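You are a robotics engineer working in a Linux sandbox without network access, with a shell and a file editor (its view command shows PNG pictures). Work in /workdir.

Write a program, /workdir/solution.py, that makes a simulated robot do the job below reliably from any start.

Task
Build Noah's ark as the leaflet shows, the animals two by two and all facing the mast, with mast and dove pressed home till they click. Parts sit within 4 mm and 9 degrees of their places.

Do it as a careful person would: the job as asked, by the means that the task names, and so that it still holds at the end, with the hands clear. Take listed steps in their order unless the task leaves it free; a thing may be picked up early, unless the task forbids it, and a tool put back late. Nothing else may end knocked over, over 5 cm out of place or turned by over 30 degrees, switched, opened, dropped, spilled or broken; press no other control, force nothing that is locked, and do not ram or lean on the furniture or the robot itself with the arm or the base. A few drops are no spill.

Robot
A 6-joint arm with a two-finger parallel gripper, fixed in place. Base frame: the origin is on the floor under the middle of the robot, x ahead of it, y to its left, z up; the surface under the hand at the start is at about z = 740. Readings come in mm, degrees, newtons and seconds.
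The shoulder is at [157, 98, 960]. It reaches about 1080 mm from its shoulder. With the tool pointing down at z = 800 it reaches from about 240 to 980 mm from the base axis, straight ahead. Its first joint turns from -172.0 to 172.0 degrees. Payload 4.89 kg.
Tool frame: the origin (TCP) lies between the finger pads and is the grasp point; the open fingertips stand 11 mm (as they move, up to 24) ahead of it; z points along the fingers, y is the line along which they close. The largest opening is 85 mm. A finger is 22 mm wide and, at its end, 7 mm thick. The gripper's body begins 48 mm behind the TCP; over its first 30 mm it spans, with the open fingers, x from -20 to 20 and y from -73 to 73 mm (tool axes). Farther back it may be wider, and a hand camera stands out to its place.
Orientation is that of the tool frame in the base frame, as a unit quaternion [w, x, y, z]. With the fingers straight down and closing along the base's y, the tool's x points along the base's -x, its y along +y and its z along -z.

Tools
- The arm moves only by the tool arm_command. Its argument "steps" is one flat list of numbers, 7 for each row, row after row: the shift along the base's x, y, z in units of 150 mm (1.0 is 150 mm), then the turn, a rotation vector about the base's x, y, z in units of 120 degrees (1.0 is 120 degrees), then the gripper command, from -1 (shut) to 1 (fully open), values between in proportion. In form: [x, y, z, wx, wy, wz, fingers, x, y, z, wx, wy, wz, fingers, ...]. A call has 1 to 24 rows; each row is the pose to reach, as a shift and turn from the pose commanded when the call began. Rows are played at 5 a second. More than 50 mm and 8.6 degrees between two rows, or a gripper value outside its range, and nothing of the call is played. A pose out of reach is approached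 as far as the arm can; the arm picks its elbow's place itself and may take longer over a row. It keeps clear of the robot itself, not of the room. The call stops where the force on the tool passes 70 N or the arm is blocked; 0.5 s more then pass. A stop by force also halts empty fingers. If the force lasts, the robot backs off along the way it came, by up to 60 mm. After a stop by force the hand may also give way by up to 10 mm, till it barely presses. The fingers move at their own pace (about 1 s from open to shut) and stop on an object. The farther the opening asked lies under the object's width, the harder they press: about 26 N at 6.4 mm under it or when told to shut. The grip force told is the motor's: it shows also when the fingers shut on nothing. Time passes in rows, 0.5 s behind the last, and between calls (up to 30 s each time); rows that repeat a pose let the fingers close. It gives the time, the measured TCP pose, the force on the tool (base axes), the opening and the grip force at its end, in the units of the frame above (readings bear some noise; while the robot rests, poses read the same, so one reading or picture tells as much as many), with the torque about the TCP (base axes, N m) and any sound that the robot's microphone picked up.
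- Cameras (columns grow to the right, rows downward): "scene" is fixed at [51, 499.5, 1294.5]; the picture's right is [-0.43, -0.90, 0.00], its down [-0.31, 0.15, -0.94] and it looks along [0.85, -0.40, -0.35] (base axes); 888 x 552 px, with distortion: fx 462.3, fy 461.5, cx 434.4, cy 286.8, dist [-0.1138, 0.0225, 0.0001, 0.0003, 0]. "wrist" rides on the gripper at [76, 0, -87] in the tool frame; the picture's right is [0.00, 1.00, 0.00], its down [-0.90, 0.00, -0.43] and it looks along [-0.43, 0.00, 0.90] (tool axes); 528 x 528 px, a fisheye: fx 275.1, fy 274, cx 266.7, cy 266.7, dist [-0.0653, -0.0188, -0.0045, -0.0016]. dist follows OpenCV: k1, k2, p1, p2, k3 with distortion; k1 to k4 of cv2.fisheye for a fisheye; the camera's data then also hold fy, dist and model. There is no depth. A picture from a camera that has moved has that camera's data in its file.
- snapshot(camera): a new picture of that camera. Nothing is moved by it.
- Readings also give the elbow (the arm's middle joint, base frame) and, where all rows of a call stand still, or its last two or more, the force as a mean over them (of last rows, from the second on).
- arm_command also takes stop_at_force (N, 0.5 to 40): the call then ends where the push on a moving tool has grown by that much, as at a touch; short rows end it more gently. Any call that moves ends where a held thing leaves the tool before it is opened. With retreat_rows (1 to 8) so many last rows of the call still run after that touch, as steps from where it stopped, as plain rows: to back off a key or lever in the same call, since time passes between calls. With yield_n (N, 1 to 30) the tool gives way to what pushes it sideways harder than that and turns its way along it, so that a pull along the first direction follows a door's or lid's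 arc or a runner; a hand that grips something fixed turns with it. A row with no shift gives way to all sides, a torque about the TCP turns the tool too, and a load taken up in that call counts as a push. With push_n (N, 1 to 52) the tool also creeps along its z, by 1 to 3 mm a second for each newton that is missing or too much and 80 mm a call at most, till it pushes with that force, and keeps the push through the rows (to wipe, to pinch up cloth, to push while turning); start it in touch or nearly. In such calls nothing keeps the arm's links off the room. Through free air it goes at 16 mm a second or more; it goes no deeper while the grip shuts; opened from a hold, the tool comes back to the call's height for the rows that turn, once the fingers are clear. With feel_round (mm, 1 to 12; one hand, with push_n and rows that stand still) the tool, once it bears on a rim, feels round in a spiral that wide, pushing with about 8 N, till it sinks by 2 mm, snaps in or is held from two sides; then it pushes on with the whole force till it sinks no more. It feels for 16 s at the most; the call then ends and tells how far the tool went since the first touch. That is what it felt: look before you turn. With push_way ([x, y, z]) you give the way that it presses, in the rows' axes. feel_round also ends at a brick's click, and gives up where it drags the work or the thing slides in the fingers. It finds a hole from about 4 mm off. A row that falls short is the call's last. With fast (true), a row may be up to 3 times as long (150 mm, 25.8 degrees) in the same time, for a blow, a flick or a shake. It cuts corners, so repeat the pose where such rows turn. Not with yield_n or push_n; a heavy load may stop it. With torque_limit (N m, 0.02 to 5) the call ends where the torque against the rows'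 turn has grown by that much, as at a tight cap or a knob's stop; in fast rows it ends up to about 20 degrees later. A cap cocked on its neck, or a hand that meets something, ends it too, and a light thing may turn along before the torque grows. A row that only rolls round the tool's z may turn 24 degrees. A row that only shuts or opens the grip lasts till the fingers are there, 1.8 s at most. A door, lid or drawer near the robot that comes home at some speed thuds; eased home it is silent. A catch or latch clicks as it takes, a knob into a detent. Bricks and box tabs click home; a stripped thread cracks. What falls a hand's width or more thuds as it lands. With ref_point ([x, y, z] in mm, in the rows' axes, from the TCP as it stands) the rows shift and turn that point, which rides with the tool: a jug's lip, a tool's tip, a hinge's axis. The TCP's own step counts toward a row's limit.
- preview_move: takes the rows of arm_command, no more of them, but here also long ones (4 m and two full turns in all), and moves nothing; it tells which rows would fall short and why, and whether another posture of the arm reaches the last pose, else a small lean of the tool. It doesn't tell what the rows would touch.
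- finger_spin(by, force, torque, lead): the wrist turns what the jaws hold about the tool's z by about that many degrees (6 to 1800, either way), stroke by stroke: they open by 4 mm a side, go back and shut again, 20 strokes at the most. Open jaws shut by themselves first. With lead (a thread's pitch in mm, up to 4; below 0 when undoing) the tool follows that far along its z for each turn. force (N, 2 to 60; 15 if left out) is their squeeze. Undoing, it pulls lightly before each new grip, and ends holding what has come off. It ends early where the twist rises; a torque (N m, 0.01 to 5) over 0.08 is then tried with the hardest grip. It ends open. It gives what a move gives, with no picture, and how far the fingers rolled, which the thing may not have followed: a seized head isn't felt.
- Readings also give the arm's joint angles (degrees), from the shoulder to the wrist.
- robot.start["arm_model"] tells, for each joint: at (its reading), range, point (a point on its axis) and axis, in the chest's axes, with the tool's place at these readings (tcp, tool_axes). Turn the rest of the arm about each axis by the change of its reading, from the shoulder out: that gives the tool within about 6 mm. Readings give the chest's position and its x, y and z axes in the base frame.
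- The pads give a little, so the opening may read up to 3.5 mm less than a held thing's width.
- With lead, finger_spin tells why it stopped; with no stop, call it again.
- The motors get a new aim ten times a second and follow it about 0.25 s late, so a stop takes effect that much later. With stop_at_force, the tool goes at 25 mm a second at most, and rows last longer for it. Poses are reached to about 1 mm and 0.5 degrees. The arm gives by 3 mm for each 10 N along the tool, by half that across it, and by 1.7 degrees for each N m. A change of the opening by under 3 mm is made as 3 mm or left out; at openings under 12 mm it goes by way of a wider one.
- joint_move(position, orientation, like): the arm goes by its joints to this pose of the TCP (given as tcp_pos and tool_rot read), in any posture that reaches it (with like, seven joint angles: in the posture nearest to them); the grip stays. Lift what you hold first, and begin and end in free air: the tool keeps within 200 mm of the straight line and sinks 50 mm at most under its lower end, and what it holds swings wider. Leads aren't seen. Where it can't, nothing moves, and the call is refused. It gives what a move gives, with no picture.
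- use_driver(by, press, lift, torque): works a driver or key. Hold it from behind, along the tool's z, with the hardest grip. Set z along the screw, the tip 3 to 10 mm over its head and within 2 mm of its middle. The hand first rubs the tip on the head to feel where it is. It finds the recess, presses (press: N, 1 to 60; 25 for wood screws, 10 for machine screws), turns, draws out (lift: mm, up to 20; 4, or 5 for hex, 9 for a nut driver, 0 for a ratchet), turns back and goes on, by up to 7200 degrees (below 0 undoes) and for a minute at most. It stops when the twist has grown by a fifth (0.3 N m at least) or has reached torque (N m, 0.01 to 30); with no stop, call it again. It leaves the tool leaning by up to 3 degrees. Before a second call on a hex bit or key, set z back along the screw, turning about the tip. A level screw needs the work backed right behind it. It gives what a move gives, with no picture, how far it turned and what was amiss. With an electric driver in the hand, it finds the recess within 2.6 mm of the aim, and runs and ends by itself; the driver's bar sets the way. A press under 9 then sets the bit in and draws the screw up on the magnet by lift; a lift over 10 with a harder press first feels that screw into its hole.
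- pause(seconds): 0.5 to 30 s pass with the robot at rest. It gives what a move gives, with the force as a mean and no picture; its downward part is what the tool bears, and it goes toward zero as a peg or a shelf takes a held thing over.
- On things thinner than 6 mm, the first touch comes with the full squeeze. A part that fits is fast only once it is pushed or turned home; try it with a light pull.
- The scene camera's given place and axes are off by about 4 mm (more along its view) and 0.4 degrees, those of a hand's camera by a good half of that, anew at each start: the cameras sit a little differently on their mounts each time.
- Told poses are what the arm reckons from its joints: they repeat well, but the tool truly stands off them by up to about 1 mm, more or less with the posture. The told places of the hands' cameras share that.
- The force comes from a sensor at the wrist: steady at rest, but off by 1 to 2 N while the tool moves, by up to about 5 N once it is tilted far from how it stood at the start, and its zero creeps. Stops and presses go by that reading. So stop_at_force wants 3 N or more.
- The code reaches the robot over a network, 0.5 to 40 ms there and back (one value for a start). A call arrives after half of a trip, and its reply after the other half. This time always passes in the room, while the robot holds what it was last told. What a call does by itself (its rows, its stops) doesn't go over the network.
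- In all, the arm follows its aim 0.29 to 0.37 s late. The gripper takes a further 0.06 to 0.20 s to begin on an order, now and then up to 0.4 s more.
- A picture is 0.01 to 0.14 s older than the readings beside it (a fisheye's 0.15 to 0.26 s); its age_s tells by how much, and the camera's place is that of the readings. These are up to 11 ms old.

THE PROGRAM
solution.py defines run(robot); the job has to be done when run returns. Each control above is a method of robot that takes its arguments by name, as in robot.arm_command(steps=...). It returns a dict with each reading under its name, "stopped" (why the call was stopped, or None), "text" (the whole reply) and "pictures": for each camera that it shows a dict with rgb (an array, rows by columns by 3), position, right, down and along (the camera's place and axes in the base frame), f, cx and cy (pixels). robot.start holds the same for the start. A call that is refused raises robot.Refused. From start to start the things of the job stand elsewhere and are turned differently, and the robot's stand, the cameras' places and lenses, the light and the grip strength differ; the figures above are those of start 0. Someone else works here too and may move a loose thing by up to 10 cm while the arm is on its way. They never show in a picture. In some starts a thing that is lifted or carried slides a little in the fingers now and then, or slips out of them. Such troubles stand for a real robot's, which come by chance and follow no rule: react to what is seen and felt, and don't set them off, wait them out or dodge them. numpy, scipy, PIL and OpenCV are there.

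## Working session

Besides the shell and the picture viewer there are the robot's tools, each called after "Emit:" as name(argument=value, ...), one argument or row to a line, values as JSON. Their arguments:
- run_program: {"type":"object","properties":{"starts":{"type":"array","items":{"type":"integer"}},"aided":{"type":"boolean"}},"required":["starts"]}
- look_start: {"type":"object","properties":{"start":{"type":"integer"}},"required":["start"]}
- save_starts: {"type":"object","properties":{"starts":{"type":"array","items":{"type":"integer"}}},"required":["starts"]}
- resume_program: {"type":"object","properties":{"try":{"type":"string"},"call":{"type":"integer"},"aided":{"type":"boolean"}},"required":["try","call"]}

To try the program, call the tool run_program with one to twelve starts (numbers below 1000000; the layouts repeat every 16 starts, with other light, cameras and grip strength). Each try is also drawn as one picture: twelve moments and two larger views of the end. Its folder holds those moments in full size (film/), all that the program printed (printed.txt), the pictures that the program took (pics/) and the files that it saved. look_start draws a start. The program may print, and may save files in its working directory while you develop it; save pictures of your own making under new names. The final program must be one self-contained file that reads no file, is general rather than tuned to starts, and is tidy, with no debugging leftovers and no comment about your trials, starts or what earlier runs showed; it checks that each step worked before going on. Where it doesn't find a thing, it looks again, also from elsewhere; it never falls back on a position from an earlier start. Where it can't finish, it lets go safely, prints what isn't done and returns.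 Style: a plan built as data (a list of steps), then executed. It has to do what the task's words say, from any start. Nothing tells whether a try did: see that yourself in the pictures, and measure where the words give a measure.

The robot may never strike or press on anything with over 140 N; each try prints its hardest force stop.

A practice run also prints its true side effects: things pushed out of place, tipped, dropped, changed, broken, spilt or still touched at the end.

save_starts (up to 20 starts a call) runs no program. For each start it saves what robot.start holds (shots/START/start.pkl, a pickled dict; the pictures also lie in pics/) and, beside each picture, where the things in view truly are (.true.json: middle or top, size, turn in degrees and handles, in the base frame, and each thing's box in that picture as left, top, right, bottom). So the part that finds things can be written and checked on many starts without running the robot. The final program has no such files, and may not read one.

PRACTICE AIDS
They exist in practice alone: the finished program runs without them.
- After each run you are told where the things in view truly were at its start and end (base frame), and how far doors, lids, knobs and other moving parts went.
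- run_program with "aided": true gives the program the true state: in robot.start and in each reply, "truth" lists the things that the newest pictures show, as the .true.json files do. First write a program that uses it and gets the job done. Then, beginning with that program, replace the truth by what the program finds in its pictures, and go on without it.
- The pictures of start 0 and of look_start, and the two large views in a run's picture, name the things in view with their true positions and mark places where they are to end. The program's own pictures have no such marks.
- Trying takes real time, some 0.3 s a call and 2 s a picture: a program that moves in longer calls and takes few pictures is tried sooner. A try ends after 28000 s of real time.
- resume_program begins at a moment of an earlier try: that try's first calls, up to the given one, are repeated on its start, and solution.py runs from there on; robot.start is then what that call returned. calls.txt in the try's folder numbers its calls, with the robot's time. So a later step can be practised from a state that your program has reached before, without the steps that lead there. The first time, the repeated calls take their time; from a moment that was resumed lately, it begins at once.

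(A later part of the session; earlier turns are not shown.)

Emit:
run_program(
  starts=[47,48,49,50],
  aided=true,
)

```text
start 47: the program ran to its end; ended at 964 s after 537 calls; force stops 0; side effects: none; picture: runs/018_start47/film.png
truly, at the start (base frame, mm): ark hull middle [665.0, 361.0, 763.0], turned -46.0 degrees; cabin gable middle [293.0, 458.0, 782.0], turned -29.0 degrees; cabin wall middle [320.0, 506.0, 764.0], turned -29.0 degrees; cabin gable middle [347.0, 554.0, 782.0], turned -29.0 degrees; cabin wall middle [373.0, 602.0, 764.0], turned -29.0 degrees; cabin roof middle [974.0, 100.0, 766.0], turned -8.0 degrees; wooden sheep middle [422.0, 436.0, 760.0], turned -96.0 degrees; wooden giraffe middle [665.0, 536.0, 782.0], turned 53.0 degrees; wooden lion middle [521.0, 220.0, 764.0], turned 172.0 degrees; wooden elephant middle [561.0, 244.0, 764.0], turned 145.0 degrees; wooden lion middle [677.0, 167.0, 764.0], turned -126.0 degrees; wooden elephant middle [751.0, -54.0, 764.0], turned 111.0 degrees; wooden sheep middle [651.0, 99.0, 760.0], turned 35.0 degrees; wooden giraffe middle [852.0, 150.0, 782.0], turned -57.0 degrees; blue peg doll middle [802.0, 121.0, 767.0], turned -66.0 degrees; purple peg doll middle [776.0, 63.0, 767.0], turned 102.0 degrees
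truly, at the end (base frame, mm): ark hull middle [665.0, 362.0, 763.0], turned -46.0 degrees; cabin gable middle [690.0, 336.0, 813.0], turned 44.0 degrees; cabin wall middle [684.0, 380.0, 805.0], turned -46.0 degrees; cabin gable middle [640.0, 387.0, 813.0], turned 44.0 degrees; cabin wall middle [647.0, 343.0, 805.0], turned -46.0 degrees; cabin roof middle [798.0, 492.0, 761.0], turned 135.0 degrees; wooden sheep middle [587.0, 481.0, 796.0], turned -46.0 degrees; wooden giraffe middle [703.0, 273.0, 818.0], turned -46.0 degrees; wooden lion middle [743.0, 242.0, 800.0], turned -47.0 degrees; wooden elephant middle [585.0, 406.0, 800.0], turned -46.0 degrees; wooden lion middle [781.0, 278.0, 800.0], turned -46.0 degrees; wooden elephant middle [624.0, 443.0, 800.0], turned -46.0 degrees; wooden sheep middle [548.0, 444.0, 796.0], turned -46.0 degrees; wooden giraffe middle [746.0, 315.0, 818.0], turned -46.0 degrees; blue peg doll middle [520.0, 482.0, 803.0], turned -33.0 degrees; purple peg doll middle [550.0, 511.0, 803.0], turned -45.0 degrees
Not in place: roof, giraffe

start 48: the program crashed; ended at 835 s after 453 calls; force stops 0; side effects: none; picture: runs/018_start48/film.png
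truly, at the start (base frame, mm): ark hull middle [752.0, 91.0, 763.0], turned -89.0 degrees; cabin gable middle [595.0, 451.0, 782.0], turned -79.0 degrees; cabin wall middle [649.0, 462.0, 764.0], turned -79.0 degrees; cabin gable middle [703.0, 472.0, 782.0], turned -79.0 degrees; cabin wall middle [757.0, 483.0, 764.0], turned -79.0 degrees; cabin roof middle [556.0, -389.0, 766.0], turned 134.0 degrees; wooden sheep middle [584.0, -84.0, 760.0], turned 16.0 degrees; wooden giraffe middle [540.0, 286.0, 782.0], turned 58.0 degrees; wooden lion middle [646.0, 302.0, 764.0], turned 85.0 degrees; wooden elephant middle [521.0, 104.0, 764.0], turned 125.0 degrees; wooden lion middle [576.0, 206.0, 764.0], turned 149.0 degrees; wooden elephant middle [587.0, -192.0, 764.0], turned 160.0 degrees; wooden sheep middle [580.0, 145.0, 760.0], turned 157.0 degrees; wooden giraffe middle [572.0, -258.0, 782.0], turned 119.0 degrees; blue peg doll middle [498.0, -81.0, 767.0], turned 165.0 degrees; purple peg doll middle [670.0, -170.0, 767.0], turned 169.0 degrees
truly, at the end (base frame, mm): ark hull middle [751.0, 91.0, 763.0], turned -89.0 degrees; cabin gable middle [752.0, 55.0, 813.0], turned 1.0 degrees; cabin wall middle [777.0, 92.0, 805.0], turned -89.0 degrees; cabin gable middle [751.0, 127.0, 813.0], turned 1.0 degrees; cabin wall middle [725.0, 90.0, 805.0], turned -89.0 degrees; cabin roof middle [752.0, 90.0, 843.0], turned -89.0 degrees; wooden sheep middle [722.0, 231.0, 796.0], turned -89.0 degrees; wooden giraffe middle [780.0, 2.0, 818.0], turned -89.0 degrees; wooden lion middle [782.0, -49.0, 800.0], turned -89.0 degrees; wooden elephant middle [722.0, 178.0, 800.0], turned -89.0 degrees; wooden lion middle [727.0, -50.0, 800.0], turned -89.0 degrees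; wooden elephant middle [776.0, 178.0, 800.0], turned -89.0 degrees; wooden sheep middle [776.0, 231.0, 796.0], turned -89.0 degrees; wooden giraffe middle [726.0, 0.0, 818.0], turned -89.0 degrees; blue peg doll middle [635.0, 277.0, 767.0], turned -127.0 degrees; purple peg doll middle [768.0, 278.0, 803.0], turned -89.0 degrees
Traceback (most recent call last):
  File "solution.py", line 2004, in run
    builder.work_through()
    ~~~~~~~~~~~~~~~~~~~~^^
  File "solution.py", line 1973, in work_through
    self.advance(step)
    ~~~~~~~~~~~~^^^^^^
  File "solution.py", line 2061, in _adv
    return _advance(self, step)
  File "solution.py", line 1951, in advance
    self.put(place)
    ~~~~~~~~^^^^^^^
  File "solution.py", line 1798, in put
    self.line_up(place)
    ~~~~~~~~~~~~^^^^^^^
  File "solution.py", line 1818, in line_up
    self.weigh_up(view)
    ~~~~~~~~~~~~~^^^^^^
  File "solution.py", line 1779, in weigh_up
    name, pose, others = self.held.name, view.tool @ self.in_hand, self.scene.solids(self.held)
                         ^^^^^^^^^^^^^^
AttributeError: 'NoneType' object has no attribute 'name'

start 49: the program ran to its end; ended at 1239 s after 698 calls; force stops 0; side effects: none; picture: runs/018_start49/film.png
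truly, at the start (base frame, mm): ark hull middle [767.0, 189.0, 763.0], turned -41.0 degrees; cabin gable middle [421.0, 387.0, 782.0], turned -42.0 degrees; cabin wall middle [458.0, 428.0, 764.0], turned -42.0 degrees; cabin gable middle [495.0, 468.0, 782.0], turned -42.0 degrees; cabin wall middle [532.0, 509.0, 764.0], turned -42.0 degrees; cabin roof middle [1090.0, -67.0, 766.0], turned -55.0 degrees; wooden sheep middle [562.0, 152.0, 760.0], turned 94.0 degrees; wooden giraffe middle [708.0, 422.0, 782.0], turned 172.0 degrees; wooden lion middle [681.0, 79.0, 764.0], turned 20.0 degrees; wooden elephant middle [619.0, 15.0, 764.0], turned -28.0 degrees; wooden lion middle [789.0, -66.0, 764.0], turned -106.0 degrees; wooden elephant middle [497.0, 280.0, 764.0], turned -84.0 degrees; wooden sheep middle [616.0, 84.0, 760.0], turned -123.0 degrees; wooden giraffe middle [536.0, 82.0, 782.0], turned 104.0 degrees; blue peg doll middle [721.0, -85.0, 767.0], turned -43.0 degrees; purple peg doll middle [841.0, -129.0, 767.0], turned 12.0 degrees
truly, at the end (base frame, mm): ark hull middle [778.0, 153.0, 763.0], turned -51.0 degrees; cabin wall middle [797.0, 170.0, 805.0], turned -51.0 degrees; cabin gable middle [754.0, 182.0, 813.0], turned 39.0 degrees; cabin wall middle [757.0, 137.0, 805.0], turned -51.0 degrees; cabin roof middle [776.0, 156.0, 844.0], turned 129.0 degrees; wooden sheep middle [710.0, 278.0, 796.0], turned -51.0 degrees; wooden giraffe middle [818.0, 1.0, 793.0], turned -51.0 degrees; wooden lion middle [888.0, 60.0, 800.0], turned -51.0 degrees; wooden elephant middle [702.0, 203.0, 800.0], turned -51.0 degrees; wooden lion middle [858.0, 38.0, 810.0], turned -50.0 degrees; wooden elephant middle [743.0, 237.0, 800.0], turned -51.0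 degrees; wooden sheep middle [669.0, 244.0, 796.0], turned -50.0 degrees; wooden giraffe middle [856.0, 100.0, 818.0], turned -51.0 degrees; blue peg doll middle [643.0, 284.0, 803.0], turned -52.0 degrees; purple peg doll middle [676.0, 311.0, 803.0], turned -49.0 degrees; lookout ring middle [897.0, 8.0, 866.0], turned -103.0 degrees
Not in place: roof, giraffe, elephant, lion

start 50: the program ran to its end; ended at 1019 s after 550 calls; force stops 0; side effects: none; picture: runs/018_start50/film.png
truly, at the start (base frame, mm): ark hull middle [654.0, 338.0, 763.0], turned -43.0 degrees; cabin gable middle [272.0, 429.0, 782.0], turned -30.0 degrees; cabin wall middle [300.0, 477.0, 764.0], turned -30.0 degrees; cabin gable middle [327.0, 525.0, 782.0], turned -30.0 degrees; cabin wall middle [354.0, 573.0, 764.0], turned -30.0 degrees; cabin roof middle [887.0, 108.0, 766.0], turned 77.0 degrees; wooden sheep middle [420.0, 232.0, 760.0], turned -30.0 degrees; wooden giraffe middle [509.0, 593.0, 782.0], turned 116.0 degrees; wooden lion middle [371.0, 299.0, 764.0], turned -179.0 degrees; wooden elephant middle [373.0, 363.0, 764.0], turned 47.0 degrees; wooden lion middle [454.0, 370.0, 764.0], turned -104.0 degrees; wooden elephant middle [461.0, 275.0, 764.0], turned -137.0 degrees; wooden sheep middle [589.0, 40.0, 760.0], turned -133.0 degrees; wooden giraffe middle [534.0, 155.0, 782.0], turned -115.0 degrees; blue peg doll middle [659.0, 145.0, 767.0], turned -115.0 degrees; purple peg doll middle [643.0, 58.0, 767.0], turned -175.0 degrees
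truly, at the end (base frame, mm): ark hull middle [654.0, 338.0, 763.0], turned -43.0 degrees; cabin gable middle [680.0, 314.0, 813.0], turned 47.0 degrees; cabin wall middle [671.0, 357.0, 805.0], turned -43.0 degrees; cabin gable middle [627.0, 363.0, 813.0], turned 47.0 degrees; cabin wall middle [636.0, 319.0, 805.0], turned -44.0 degrees; cabin roof middle [654.0, 338.0, 843.0], turned -43.0 degrees; wooden sheep middle [534.0, 415.0, 796.0], turned -43.0 degrees; wooden giraffe middle [701.0, 256.0, 818.0], turned -44.0 degrees; wooden lion middle [738.0, 222.0, 800.0], turned -43.0 degrees; wooden elephant middle [609.0, 418.0, 800.0], turned -43.0 degrees; wooden lion middle [775.0, 261.0, 800.0], turned -43.0 degrees; wooden elephant middle [572.0, 379.0, 800.0], turned -44.0 degrees; wooden sheep middle [570.0, 454.0, 796.0], turned -43.0 degrees; wooden giraffe middle [738.0, 296.0, 818.0], turned -43.0 degrees; blue peg doll middle [504.0, 452.0, 803.0], turned -42.0 degrees; purple peg doll middle [532.0, 482.0, 803.0], turned -44.0 degrees
The ark is built.
```

```bash
cd /workdir; python dev/chk.py 018; for r in runs/018*; do echo $r; grep "FAKE\|!!" $r/log.txt | sed 's/.*FAKE MOVE/|/; s/.*!! //; s/\.[0-9]*//g; s/, -\?0\]/]/; s/.*: it is not where it was seen/nw/' | tr '\n' ' ' | cut -c1-900; echo; done
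```

```text
018_start47 15 unseen: ['dove', 'mast', 'rainbow', 'ring'] worst: roof 203.5mm 1/132deg; giraffe 7.1mm 0/11deg;
018_start48 17 unseen: ['dove', 'mast', 'rainbow', 'ring'] worst: blue doll 316.3mm 40/0deg; blue doll 249.6mm 40/0deg;
018_start49 15 unseen: ['dove', 'mast', 'rainbow', 'ring'] worst: giraffe 69.6mm 0/90deg; lion 19.2mm 1/0deg;
018_start50 15 unseen: ['dove', 'mast', 'rainbow', 'ring'] worst: sheep 1.2mm 0/0deg; wall 1.0mm 0/0deg;
runs/018_start47
| hull [-53, 28] 0 | roof [55, -82] 0 nw | elephant [20, 50] 0 nw | hull [4, 56] 0 | hull [52, 15] 7 | purple doll [-42, -49] 6 purple doll: it has been moved | blue doll [46, 21] 9 blue doll: it has been moved | stand [73, -11] 0 nw roof: it is out of place giraffe: it is out of place Not in place: roof, giraffe 

runs/018_start48
| rack [-86, 29] 0 nw | hull [19, 62] 0 | hull [62, -71] 0 | giraffe [5, -62] 0 nw | elephant [1, -65] 0 nw | hull [23, 74] 0 | hull [52, -82] 0 | hull [62, 2] 0 

runs/018_start49
| rack [-38, 38] 14 nw | hull [53, -55] 0 | hull [73, 0] 1 | giraffe [-87, -12] 0 | hull [38, -50] 0 nw | lion [-59, 35] 0 nw | hull [-5, 54] 0 | hull [59, -21] 5 | hull [9, 98] 0 | stand [30, 53] 9 nw | hull [46, 51] 0 roof: it is out of place giraffe: it is out of place elephant: it is out of place lion: it is out of place Not in place: roof, giraffe, elephant, lion 

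runs/018_start50
| rack [-2, 66] 0 nw | hull [-29, 42] 0 | giraffe [88, -25] 0 nw | giraffe [75, -12] 1 nw | lion [-15, -66] 0 nw | lion [-60, 35] 0 nw | sheep [65, -51] 10 nw | blue doll [57, -4] 0 blue doll: it has been moved | stand [29, 94] 0 nw | dove [-71, 60] 0 nw | rack [53, 27] 0 nw The ark is built 
```

```bash
cd /workdir && wc -l src/*.py && cat src/60_build.py
```

```text
    26 src/00_head.py
   247 src/10_geom.py
   177 src/20_parts.py
   248 src/30_vision.py
   331 src/35_scene.py
   142 src/40_arm.py
   311 src/50_plan.py
   530 src/60_build.py
  2012 total
# ---------------------------------------------------------------- the job

@dataclass(frozen=True)
class Step:
    """A part and its place."""
    part: str
    at: tuple  # where its foot goes, in the hull's axes
    yaw: float = 0.0
    on: str = "hull"  # what has to be in place before it
    rim: float = 10.0  # how much higher it stands just beside its place
    depth: float = 10.0  # how far it has to come straight down
    catches: int = 0  # how many catches have to hold afterwards

    def seats(self, hull):
        """The poses in which the part is rightly in place."""
        every = 30 if self.part in FACELESS else 180 if self.part in REVERSIBLE else 360
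        return [hull @ shift(*self.at) @ turn(z=self.yaw + spin) for spin in range(0, 360, every)]

    def is_met(self, hull, pose):
        """Whether a pose of the part is near enough to one of these."""
        half_up = shape_of(self.part).middle * Z
        x, y, z = apply(inverse(hull) @ pose, half_up) - half_up - self.at
        angle = tilt_of(pose) if self.part in FACELESS else min(apart(seat, pose)[1] for seat in self.seats(hull))
        if np.hypot(x, y) < 15: log("   placed", self.part, np.array([x, y, z]), angle)
        return np.hypot(x, y) < 3.5 and abs(z) < 5 and angle < 7


PLAN = [
    Step("gable", (36, 0, 36), yaw=90),
    Step("gable", (-36, 0, 36), yaw=90),
    Step("wall", (0, 26, 46), on="gable", rim=19, depth=42),
    Step("wall", (0, -26, 46), on="gable", rim=19, depth=42),
    Step("roof", (0, 0, 77), on="wall", rim=0),
    Step("giraffe", (88, 27, 36)),
    Step("giraffe", (88, -27, 36)),
    Step("elephant", (-88, 27, 36)),
    Step("elephant", (-88, -27, 36)),
    Step("lion", (141, 27, 36)),
    Step("lion", (141, -27, 36)),
    Step("sheep", (-141, 27, 36)),
    Step("sheep", (-141, -27, 36)),
    Step("purple doll", (-187, 21, 36)),
    Step("blue doll", (-187, -21, 36)),
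    Step("mast", (187, 0, 36), catches=1),
    Step("ring", (187, 0, 118), on="mast", rim=44, depth=44, catches=1),
    Step("dove", (187, 0, 150), on="ring", rim=12, depth=12, catches=2),
    Step("rainbow", (0, 60, 36)),
]

# Tool poses for pictures: bearings from the robot for the first look, then x, y, z, yaw and lean about the hull.
FIRST_BEARINGS = ((-25, 20, 65), (40, 0, -45, -70))
CALIBRATION = ((-140, -20, 190, 0, 0), (-100, -20, 150, 90, 0), (0, -60, 170, 90, 25), (0, -20, 170, -160, 0),
               (100, -20, 150, 90, 0), (140, -20, 190, 180, 0))
SURVEY = ((300, 0, 230, 60, 0), (450, -190, 210, 90, 0), (230, -190, 210, 90, 0), (10, -190, 210, 90, 0),
          (-210, -190, 210, 90, 0), (-430, -190, 210, 90, 0), (-280, 0, 230, 90, 0))
INSPECTION = ((0, 30, 250, 90, 0), (-150, -60, 160, 70, 15), (0, -90, 170, 90, 25), (150, -70, 210, 105, 20))
PARKED = ((0, -170, 300, 90, 0),)
# The same about any point of the table, with x away from the robot.
AROUND = ((20, -50, 190, 100, 0), (-70, 0, 190, 0, 5), (20, 50, 190, -100, 0))
# Where a part that is caught on a rim is tried next: along and across the fingers.
PROBES = ((0, 0), (0, 0), (1.5, 0), (-1.5, 0), (0, 1.5), (0, -1.5), (3, 0), (-3, 0))
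ATTEMPTS, ROUNDS = 12, 3


@dataclass
class Place:
    """A pose in a holder's axes, or on the table where there is no holder."""
    holder: Thing
    local: np.ndarray
    rim: float = 0.0
    depth: float = 0.0
    catches: int = 0

    @property
    def pose(self):
        return self.holder.pose @ self.local if self.holder else self.local


class Builder:
    """Carries out the steps."""

    def __init__(self, robot):
        self.robot, self.arm, self.eye, self.scene = robot, Arm(robot), Eye(), Scene()
        self.hull, self.done, self.lost_at, self.drags = None, {}, [], Counter()
        self.held = self.grasp = self.in_hand = self.came_from = None

    # ---- moving and looking

    def planner(self, part=None, ignored=()):
        return Planner(self.scene, self.arm.links, part or self.held, ignored)

    def travel(self, goal, opening=None):
        """Goes up, across and down to a pose."""
        arm, boxes = self.arm, hand_boxes(min(self.arm.gap, Arm.OPEN))
        if self.held:
            corners = apply(self.in_hand, self.held.shape.corners)
            corners = np.r_[corners, corners - 6 * arm.pose[2, :3]]
            boxes = np.r_[boxes, [(corners.min(0), corners.max(0))]]
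        elif opening is not None:
            boxes = np.r_[boxes, hand_boxes(opening), hand_boxes((opening + arm.gap) / 2)]
        up, across, down = self.planner().way(arm.pose, goal, boxes)
        if opening is not None and abs(opening - arm.gap) > 10 and apart(arm.pose, up[-1])[0] > 5:
            self.check(arm.play(up))
        else:
            across = up + up[-1:] + across
        self.check(arm.play(across + across[-1:] + down, opening))

    def check(self, stopped=None):
        """Raises if a move was stopped or the held part is gone."""
        if stopped:
            log("STOP", stopped, self.arm.gap, self.arm.reply.get("heard"))
            self.arm.rest()
        if self.held and self.arm.gap < 2.5:
            self.lose(self.held, (self.arm.pose @ self.in_hand)[:3, 3])
            raise Trouble("it is not in the fingers")
        if stopped:
            raise Trouble(stopped)

    def lose(self, thing, where=None):
        """Forgets a thing, and notes where to look for it."""
        if thing in self.scene.things:
            log("LOST", thing.name, thing.middle if where is None else where)
            self.scene.remove(thing)
            self.lost_at.append(thing.middle if where is None else where)
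        self.done = {step: part for step, part in self.done.items() if part in self.scene.things}
        if thing is self.held:
            self.held = None

    def picture(self):
        self.arm.rest()
        self.check()
        if self.held:
            self.held.pose = self.arm.measured @ self.in_hand
        picture = self.robot.snapshot(camera="wrist")["pictures"]["wrist"]
        return self.eye.place(View(picture, self.arm.measured, min(self.arm.gap, Arm.OPEN)))

    def look(self):
        """A picture, after which the things that have left their places are forgotten."""
        view = self.picture()
        for thing in self.scene.gone(view):
            if thing not in (self.held, self.hull):
                self.lose(thing)
        return view

    def reach(self, pose):
        """Goes to a pose for a picture, or as near as the arm can; tells whether it got there."""
        inward = unit(self.arm.links.root[:2] - pose[:2, 3])
        for back, up in ((0, 0), (0, 25), (30, 0), (-30, 25), (30, 60), (70, 0), (-70, 40), (120, 40), (200, 80)):
            goal = shift(*back * inward, up) @ pose
            if self.arm.links.joints(goal) is not None and self.planner().clear([goal], hand_boxes(Arm.OPEN), [12]):
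                with suppress(Trouble):
                    self.travel(goal, None if self.held else Arm.OPEN)
                    return True
        return False

    def views_from(self, poses):
        return [self.look() for pose in poses if self.reach(pose)]

    def views_round(self, point):
        frame = shift(*point[:2], TABLE_Z) @ turn(z=np.degrees(np.arctan2(point[1], point[0])))
        return self.views_from([frame @ hand_at(row[:3], *row[3:]) for row in AROUND])

    def stations(self, table):
        hull = self.hull.pose
        front = hull if hull[:2, 1] @ hull[:2, 3] > 0 else hull @ turn(z=180)
        return [front @ hand_at(row[:3], *row[3:]) for row in table]

    # ---- finding things

    def survey(self):
        """Finds the hull, calibrates the camera on it and finds everything else."""
        scene, views = self.scene, []
        for bearings in FIRST_BEARINGS:
            views += self.views_from([turn(z=bearing) @ hand_at((560, 0, TABLE_Z + 360), 0) for bearing in bearings])
            scene.find_table(views)
            hull = scene.find_flat("hull", views, range(0, 180, 3)) if scene.table else None
            if hull is not None:
                break
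        else:
            raise Trouble("the hull is not to be seen")
        self.hull = Thing("hull", hull)
        scene.things = [self.hull]
        close = self.views_from(self.stations(CALIBRATION))
        fits = [self.eye.calibrate(close, hull @ turn(z=spin)) for spin in (0, 180)]
        self.hull.pose = hull = self.eye.calibrate(close, max(fits, key=lambda pair: pair[1])[0])[0]
        log("hull", np.array([pair[1] for pair in fits]), hull[:3, 3], yaw_of(hull), self.eye.last)
        views = [self.eye.place(view) for view in views] + close + self.views_from(self.stations(SURVEY))
        scene.find_table(views)
        scene.find_boards(views, yaw_of(hull) + (hull[:2, 1] @ hull[:2, 3] < 0) * 180)
        self.find_missing(views, False)

    def missing(self):
        return list((Counter(step.part for step in PLAN) - Counter(thing.name for thing in self.scene.things)).elements())

    def find_missing(self, views, fallen):
        for holder in STOWED:
            self.scene.find_stowed(holder, self.missing(), views)
        seats = [Thing(step.part, step.seats(self.hull.pose)[0] @ turn(x=lean))
                 for step, lean in product(PLAN, (0, -9, 9)) if fallen and step not in self.done]
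        self.scene.find_parts(self.missing(), views, fallen, seats)

    def search(self, name):
        """Looks for lost things where they were last, and all over the table if the named part is still lacking."""
        views = []
        for point in islice(self.lost_at, 5):
            if self.missing():
                views += self.views_round(point)
                self.find_missing(views, True)
                if self.hull.covers(point, 130):
                    self.review(views, point)
        self.lost_at.clear()
        if not self.loose(name):
            self.find_missing(views + self.views_from(self.stations(SURVEY + INSPECTION)), True)
        if not self.loose(name):
            raise Hopeless("it is not to be found")

    def loose(self, name):
        return [thing for thing in self.scene.named(name) if thing not in self.done.values()]

    def refit(self, thing, views, freedom=(5, 5, 0, 0, 0, 3), enough=0.5):
        """Corrects a thing's pose by close views; tells whether they show it there."""
        freedom = (*freedom[:5], 0 if thing.name in ROUND and abs(thing.pose[2, 2]) > 0.9 else freedom[5])
        pose, share = fit_surely(thing.name, thing.pose, views, freedom, self.scene.solids(thing))
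        log("   refit", thing.name, (inverse(thing.pose) @ pose)[:3, 3], turn_between(np.eye(4), inverse(thing.pose) @ pose), share)
        if share > enough:
            self.scene.move(thing, pose)
        return share > enough

    def find_hull_again(self):
        scene, hull = self.scene, self.hull
        views = self.views_from([shift(z=90) @ pose for pose in self.stations(SURVEY[2:5] + INSPECTION[:1])])
        pose = scene.find_flat("hull", views, yaw_of(hull.pose) + np.arange(-45, 46, 3))
        if pose is not None:
            scene.move(hull, fit("hull", pose, views, (9, 9, 0, 0, 0, 5), reaches=(10, 6, 3, 2))[0])

    def find_face(self, doll):
        """Looks round a doll until its eyes show, and turns its pose to them; tells whether they did."""
        best, bearing = 0.0, np.degrees(np.arctan2(doll.pose[1, 3], doll.pose[0, 3]))
        for side in (0, 70, 135, -70, -135):
            frame = shift(*doll.pose[:3, 3]) @ turn(z=bearing + side)
            for view in self.views_from([frame @ hand_at((-50, 0, 75), 0, 12 * (abs(side) < 90))]):
                if doll not in self.scene.things or not self.refit(doll, [view]):
                    self.lose(doll)
                    raise Trouble("it has been moved")
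                contrast, yaw = eyes(view, doll.pose)
                log("   eyes", side, contrast, yaw_of(doll.pose) + yaw)
                if contrast > best:
                    best, doll.pose = contrast, doll.pose @ turn(z=yaw)
            if best > 0.2:
                break
        return best > 0.1

    # ---- handling a part

    def pick(self, thing, grasp):
        arm, holder, before = self.arm, thing.holder, thing.pose
        self.travel(hover(thing.name, before, before @ grasp.approach, grasp.slanting), grasp.opening)
        view = self.look()
        if thing not in self.scene.things or not self.refit(holder or thing, [view], (5, 5, 0, 0, 0, 8)):
            self.lose(thing if holder in (None, self.hull) else holder)
            raise Trouble("it is not where it was seen")
        if max(apart(before, thing.pose)) > 5:
            raise Trouble("it has been moved")
        tool, way_out = thing.pose @ grasp.approach, self.planner(thing).way_out()
        above = hover(thing.name, thing.pose, tool, grasp.slanting)
        if arm.feel(tool, 5, 5, above) and apart(arm.measured, tool)[0] > 2.5:
            log("   met", arm.force, arm.measured[:3, 3] - tool[:3, 3])
            arm.move(above, 20)
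            self.lose(thing)
            raise Trouble("the fingers met something")
        arm.grip(0)
        log("   grip", arm.gap, grasp.width, arm.force, (inverse(arm.measured) @ tool)[:3, 3])
        if arm.gap < 2.5 or abs(arm.gap - grasp.width) > 2.5 + grasp.width / 10:
            arm.grip(grasp.opening)
            arm.move(above, 20)
            self.lose(thing)
            raise Trouble("the fingers missed it")
        self.in_hand = shift(*(inverse(arm.measured) @ tool)[:3, 3] * (1, 0, 1)) @ inverse(grasp.tool)
        stowed = holder not in (None, self.hull)
        self.came_from = Place(holder, inverse(holder.pose) @ thing.pose, 17, 17) if stowed else None
        self.held, self.grasp, thing.holder = thing, grasp, None
        self.done = {step: part for step, part in self.done.items() if part is not thing}
        self.check(arm.move(way_out @ arm.pose, 8))

    def drag(self, thing, move):
        """Draws a part along under the lightly pressing fingertips."""
        arm, (start, end) = self.arm, (pose @ move.grasp.tool for pose in (thing.pose, move.pose))
        self.travel(hover(thing.name, thing.pose, start), 0)
        self.lose(thing, apply(move.pose, thing.shape.middle))
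        if arm.feel(shift(z=-5) @ start, step=2.5) and apart(arm.measured, start)[0] < 5:
            arm.play([arm.pose] * 2 + arm.line(end @ inverse(start) @ arm.pose, 4), push_n=4, push_way=[0, 0, -1])
            log("dragged", arm.measured[:3, 3] - end[:3, 3], arm.force, arm.reply["stopped"])
        self.check(arm.move(shift(z=40) @ arm.pose, 10))

    def weigh_up(self, view):
        """Looks whether the part has turned in the fingers; a mere slide is left to touch."""
        name, pose, others = self.held.name, view.tool @ self.in_hand, self.scene.solids(self.held)
        frame = shift(*view.tool[:3, 3]) @ turn(z=yaw_of(view.tool))
        slid, share = max((fit(name, shift(z=-slide) @ pose, [view], (0.1, 0.3, 4, 0.2, 0.2, 0.3), others, frame=frame)
                           for slide in (0, 6, 12)), key=lambda pair: pair[1])
        turned, better = fit(name, slid, [view], (4, 0.3, 6, 0.2, 10, 0.3), others, (10, 6, 4, 2), frame)
        change = inverse(frame) @ turned @ inverse(pose) @ frame
        log("   in hand", slid[2, 3] - pose[2, 3], share, change[:3, 3], turn_between(np.eye(4), change), better, share < min(0.7, better - 0.12))
        if better > 0.7 and (share < min(0.7, better - 0.12) or not self.grasp.exact):
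            self.in_hand = inverse(view.tool) @ turned

    def tool_for(self, pose, above=0.0):
        return shift(z=above) @ pose @ inverse(self.in_hand)

    def height_over(self, place):
        return (self.arm.measured @ self.in_hand)[2, 3] - place.pose[2, 3]

    def put(self, place):
        """Puts the held part in a place and lets go of it; a catch that lets go at that is pressed home again."""
        arm, thing = self.arm, self.held
        self.line_up(place)
        for _ in range(5):
            self.lower(place)
            arm.grip(arm.gap + RELEASE_ROOM)
            arm.rest()
            if arm.catches >= place.catches:
                break
            arm.grip(0)
        else:
            arm.grip(arm.gap + RELEASE_ROOM)
        self.held, thing.pose, thing.holder = None, place.pose, place.holder
        if not place.holder:
            self.check(arm.move(arm.pose @ shift(z=-34), 7))
        self.check(arm.move(hover(thing.name, thing.pose, arm.pose), 15))

    def line_up(self, place):
        """Brings the held part over a place, and looks at both."""
        for _ in range(3):
            self.travel(self.tool_for(place.pose, place.depth + 25))
            view = self.look()
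            self.weigh_up(view)
            if not place.holder or self.refit(place.holder, [view], enough=0.6):
                return
            self.find_hull_again()
        raise Trouble("its place is not to be seen")

    def lower(self, place):
        """Lowers the held part until it is home, feeling for the way in."""
        arm = self.arm
        if not place.holder:
            arm.feel(self.tool_for(place.pose, -0.7), step=1.8)
            return self.check()
        for x, y in PROBES:
            aim = shift(*unit(arm.pose[:2, 0]) * x + arm.pose[:2, 1] * y) @ self.tool_for(place.pose, -4)
            touched = arm.feel(aim)
            log("   feel", x, y, touched, arm.force, (inverse(place.pose) @ arm.measured @ self.in_hand)[:3, 3])
            self.check()
            before = np.inf
            while 2 < self.height_over(place) < before - 1:
                before = self.height_over(place)
                arm.press(8)
                log("   ease", arm.force, (inverse(place.pose) @ arm.measured @ self.in_hand)[:3, 3], turn_between(aim, arm.measured))
                self.check()
            if self.height_over(place) > max(4, place.rim / 2.5) + place.catches:
                self.sound(place)
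                self.line_up(place)
                continue
            for force in (26, 34):
                if arm.catches < place.catches:
                    arm.press(force)
                    self.check()
            if arm.catches >= place.catches:
                return
            self.check(arm.move(shift(z=5) @ arm.pose))
        self.check(arm.move(self.tool_for(place.pose, place.depth + 25), 10))
        raise Trouble("it does not go home")

    def sound(self, place):
        """Measures how far the part has slid down in the fingers by standing it on the rim beside its place."""
        arm = self.arm
        above = shift(z=place.rim + 4) @ arm.measured
        beside = shift(*6.5 * place.holder.pose[:3, 0 if place.holder is self.hull else 1]) @ above
        self.check(arm.play(arm.line(above, 8) + [above] * 2 + arm.line(beside, 4, above)))
        if arm.feel(shift(z=-place.rim - 12) @ beside):
            slide = self.height_over(place) - place.rim
            log("   sounded", slide)
            self.in_hand = shift(*-slide * arm.pose[2, :3]) @ self.in_hand
        self.check(arm.move(shift(z=10) @ arm.pose, 8))

    def let_go(self):
        """Puts the held part back where it was stowed, or down on a free spot."""
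        if self.came_from:
            with suppress(Trouble):
                self.put(self.came_from)
        if self.held:
            planner = self.planner()
            for spot in planner.free_spots(rest_near(self.held.name, self.arm.pose @ self.in_hand)):
                if self.held and planner.access(spot, inverse(self.in_hand), self.grasp.opening) < np.inf:
                    with suppress(Trouble):
                        self.put(Place(None, spot))

    # ---- the steps

    def in_place(self, step, thing, views):
        """Whether some views show a part in the step's place; it takes more than one to tell its height."""
        seen = self.refit(thing, views, (2, 2, 3, 3, 3, 3) if len(views) > 1 else (1, 1, 0, 1, 1, 1.5), 0.6)
        return seen and step.is_met(self.hull.pose, thing.pose)

    def detour(self, thing):
        """Looks for a doll's face, and gives poses to stand it in for a better look while that is not known."""
        if thing.name not in DOLLS or thing.faced or tilt_of(thing.pose) > 30:
            return []
        if tilt_of(thing.pose) > 3 or thing.pose[2, 3] > TABLE_Z + 3:
            return self.planner(thing).free_spots(rests_of(thing.name)[0])
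        thing.faced, thing.turned = self.find_face(thing) or thing.turned, True
        return [] if thing.faced else [thing.pose @ turn(z=spin) for spin in (180, 130, -130, 90, -90)]

    def choose(self, step):
        """A part for a step and its next move, to its place or on the way there; None if none can be handled."""
        for thing in sorted(self.loose(step.part), key=lambda part: -tilt_of(part.pose) // 20):
            seats = step.seats(self.hull.pose)
            goals = self.detour(thing) or seats
            move = self.planner(thing).next_move(goals)
            if move and any(move.pose is seat for seat in seats):
                seat = inverse(self.hull.pose) @ move.pose
                return thing, move.grasp, Place(self.hull, seat, step.rim, step.depth, step.catches)
            if move:
                return thing, move.grasp, Place(None, move.pose)
        return None

    def in_the_way(self, part, goals):
        """The fewest neighbours that have to go before a part can be brought to one of the goals."""
        fixed = [thing for step, thing in self.done.items() if step.catches or self.is_built_on(step)]
        gaps = {thing: min(apart(thing.pose, pose)[0] for pose in (part.pose, goals[0]))
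                for thing in self.scene.things if thing.name in GRIPS and thing not in (part, *fixed)}
        near = [thing for thing in gaps if gaps[thing] < 150]
        if not self.planner(part, near).next_move(goals):
            return []
        for thing in sorted(near, key=lambda other: (not other.holder, -gaps[other])):
            fewer = [other for other in near if other is not thing]
            near = fewer if self.planner(part, fewer).next_move(goals) else near
        return near

    def make_room(self, step):
        """Takes away a neighbour that keeps the hand from a step's part, or drags that part into the open."""
        part = self.loose(step.part)[0]
        neighbours = self.in_the_way(part, step.seats(self.hull.pose))
        log("in the way", [t.name for t in neighbours])
        if all(thing.holder for thing in neighbours) and self.drags[step] < 3:
            move = self.planner(part).drag()
            if move:
                self.drags[step] += 1
                return self.drag(part, move)
        for thing in neighbours:
            move = self.planner(thing).move_away(part.middle)
            if move:
                self.pick(thing, move.grasp)
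                return self.put(Place(None, move.pose))
        raise Hopeless("there is no way to grasp it")

    def advance(self, step):
        """Makes one move toward a step, and counts the step as done once its part is seen in place."""
        self.search(step.part)
        for thing in self.loose(step.part) if step.part not in DOLLS and self.arm.catches >= step.catches else ():
            if step.is_met(self.hull.pose, thing.pose):
                self.done[step], thing.holder = thing, self.hull
                return None
        choice = self.choose(step)
        if not choice:
            return self.make_room(step)
        thing, grasp, place = choice
        log(thing.name, "t", self.arm.reply["t"], "grasp", grasp.tool[:3, 3], grasp.width, grasp.cost, place.pose[:3, 3], place.pose[2, :3], bool(place.holder))
        self.pick(thing, grasp)
        self.put(place)
        if place.holder:
            if not self.in_place(step, thing, [self.look()]):
                thing.pose = place.pose
                if not self.in_place(step, thing, self.views_round(thing.middle)):
                    self.lose(thing)
                    raise Trouble("it does not sit right")
            self.done[step] = thing

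    def is_built_on(self, step):
        return any(later.on == step.part for later in self.done)

    def is_due(self, step):
        return step not in self.done and all(other in self.done for other in PLAN if other.part == step.on)

    def work_through(self):
        """Always works at the first step that is not done, until each is done or has had its attempts."""
        attempts = dict.fromkeys(PLAN, ATTEMPTS)
        while step := next((step for step in PLAN if attempts[step] and self.is_due(step)), None):
            while attempts[step] and self.is_due(step):
                attempts[step] -= 1
                try:
                    self.advance(step)
                except Trouble as trouble:
                    print(f"{step.part}: {trouble}")
                    if self.held:
                        self.let_go()
                    if isinstance(trouble, Hopeless):
                        attempts[step] = 0

    def review(self, views, point=None):
        """Forgets the placed parts, all or those near a point, that some views show out of place."""
        if not self.refit(self.hull, views):
            self.find_hull_again()
        for step, thing in [pair for pair in self.done.items() if not self.is_built_on(pair[0])]:
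            close = self.scene.best_views(views, thing.middle) if point is None or thing.covers(point, 110) else []
            if any(self.scene.shows(view, thing) for view in close) and not self.in_place(step, thing, close):
                print(f"{step.part}: it is out of place")
                self.lose(thing)

    def inspect(self):
        """Looks the ark over; steps whose parts are not in place, or not held fast, count as undone again."""
        self.review(self.views_from(self.stations(INSPECTION)))
        for step in [step for step in PLAN if step in self.done and step.catches > self.arm.catches][-1:]:
            print(f"{step.part}: a catch has let go")
            del self.done[step]


def run(robot):
    builder = Builder(robot)
    try:
        builder.survey()
        for _ in range(ROUNDS):
            builder.work_through()
            builder.inspect()
            if len(builder.done) == len(PLAN):
                break
        builder.reach(*builder.stations(PARKED))
    except Trouble as trouble:
        print(f"Stopped: {trouble}")
    undone = [step.part for step in PLAN if step not in builder.done]
    print("Not in place: " + ", ".join(undone) if undone else "The ark is built.")
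```

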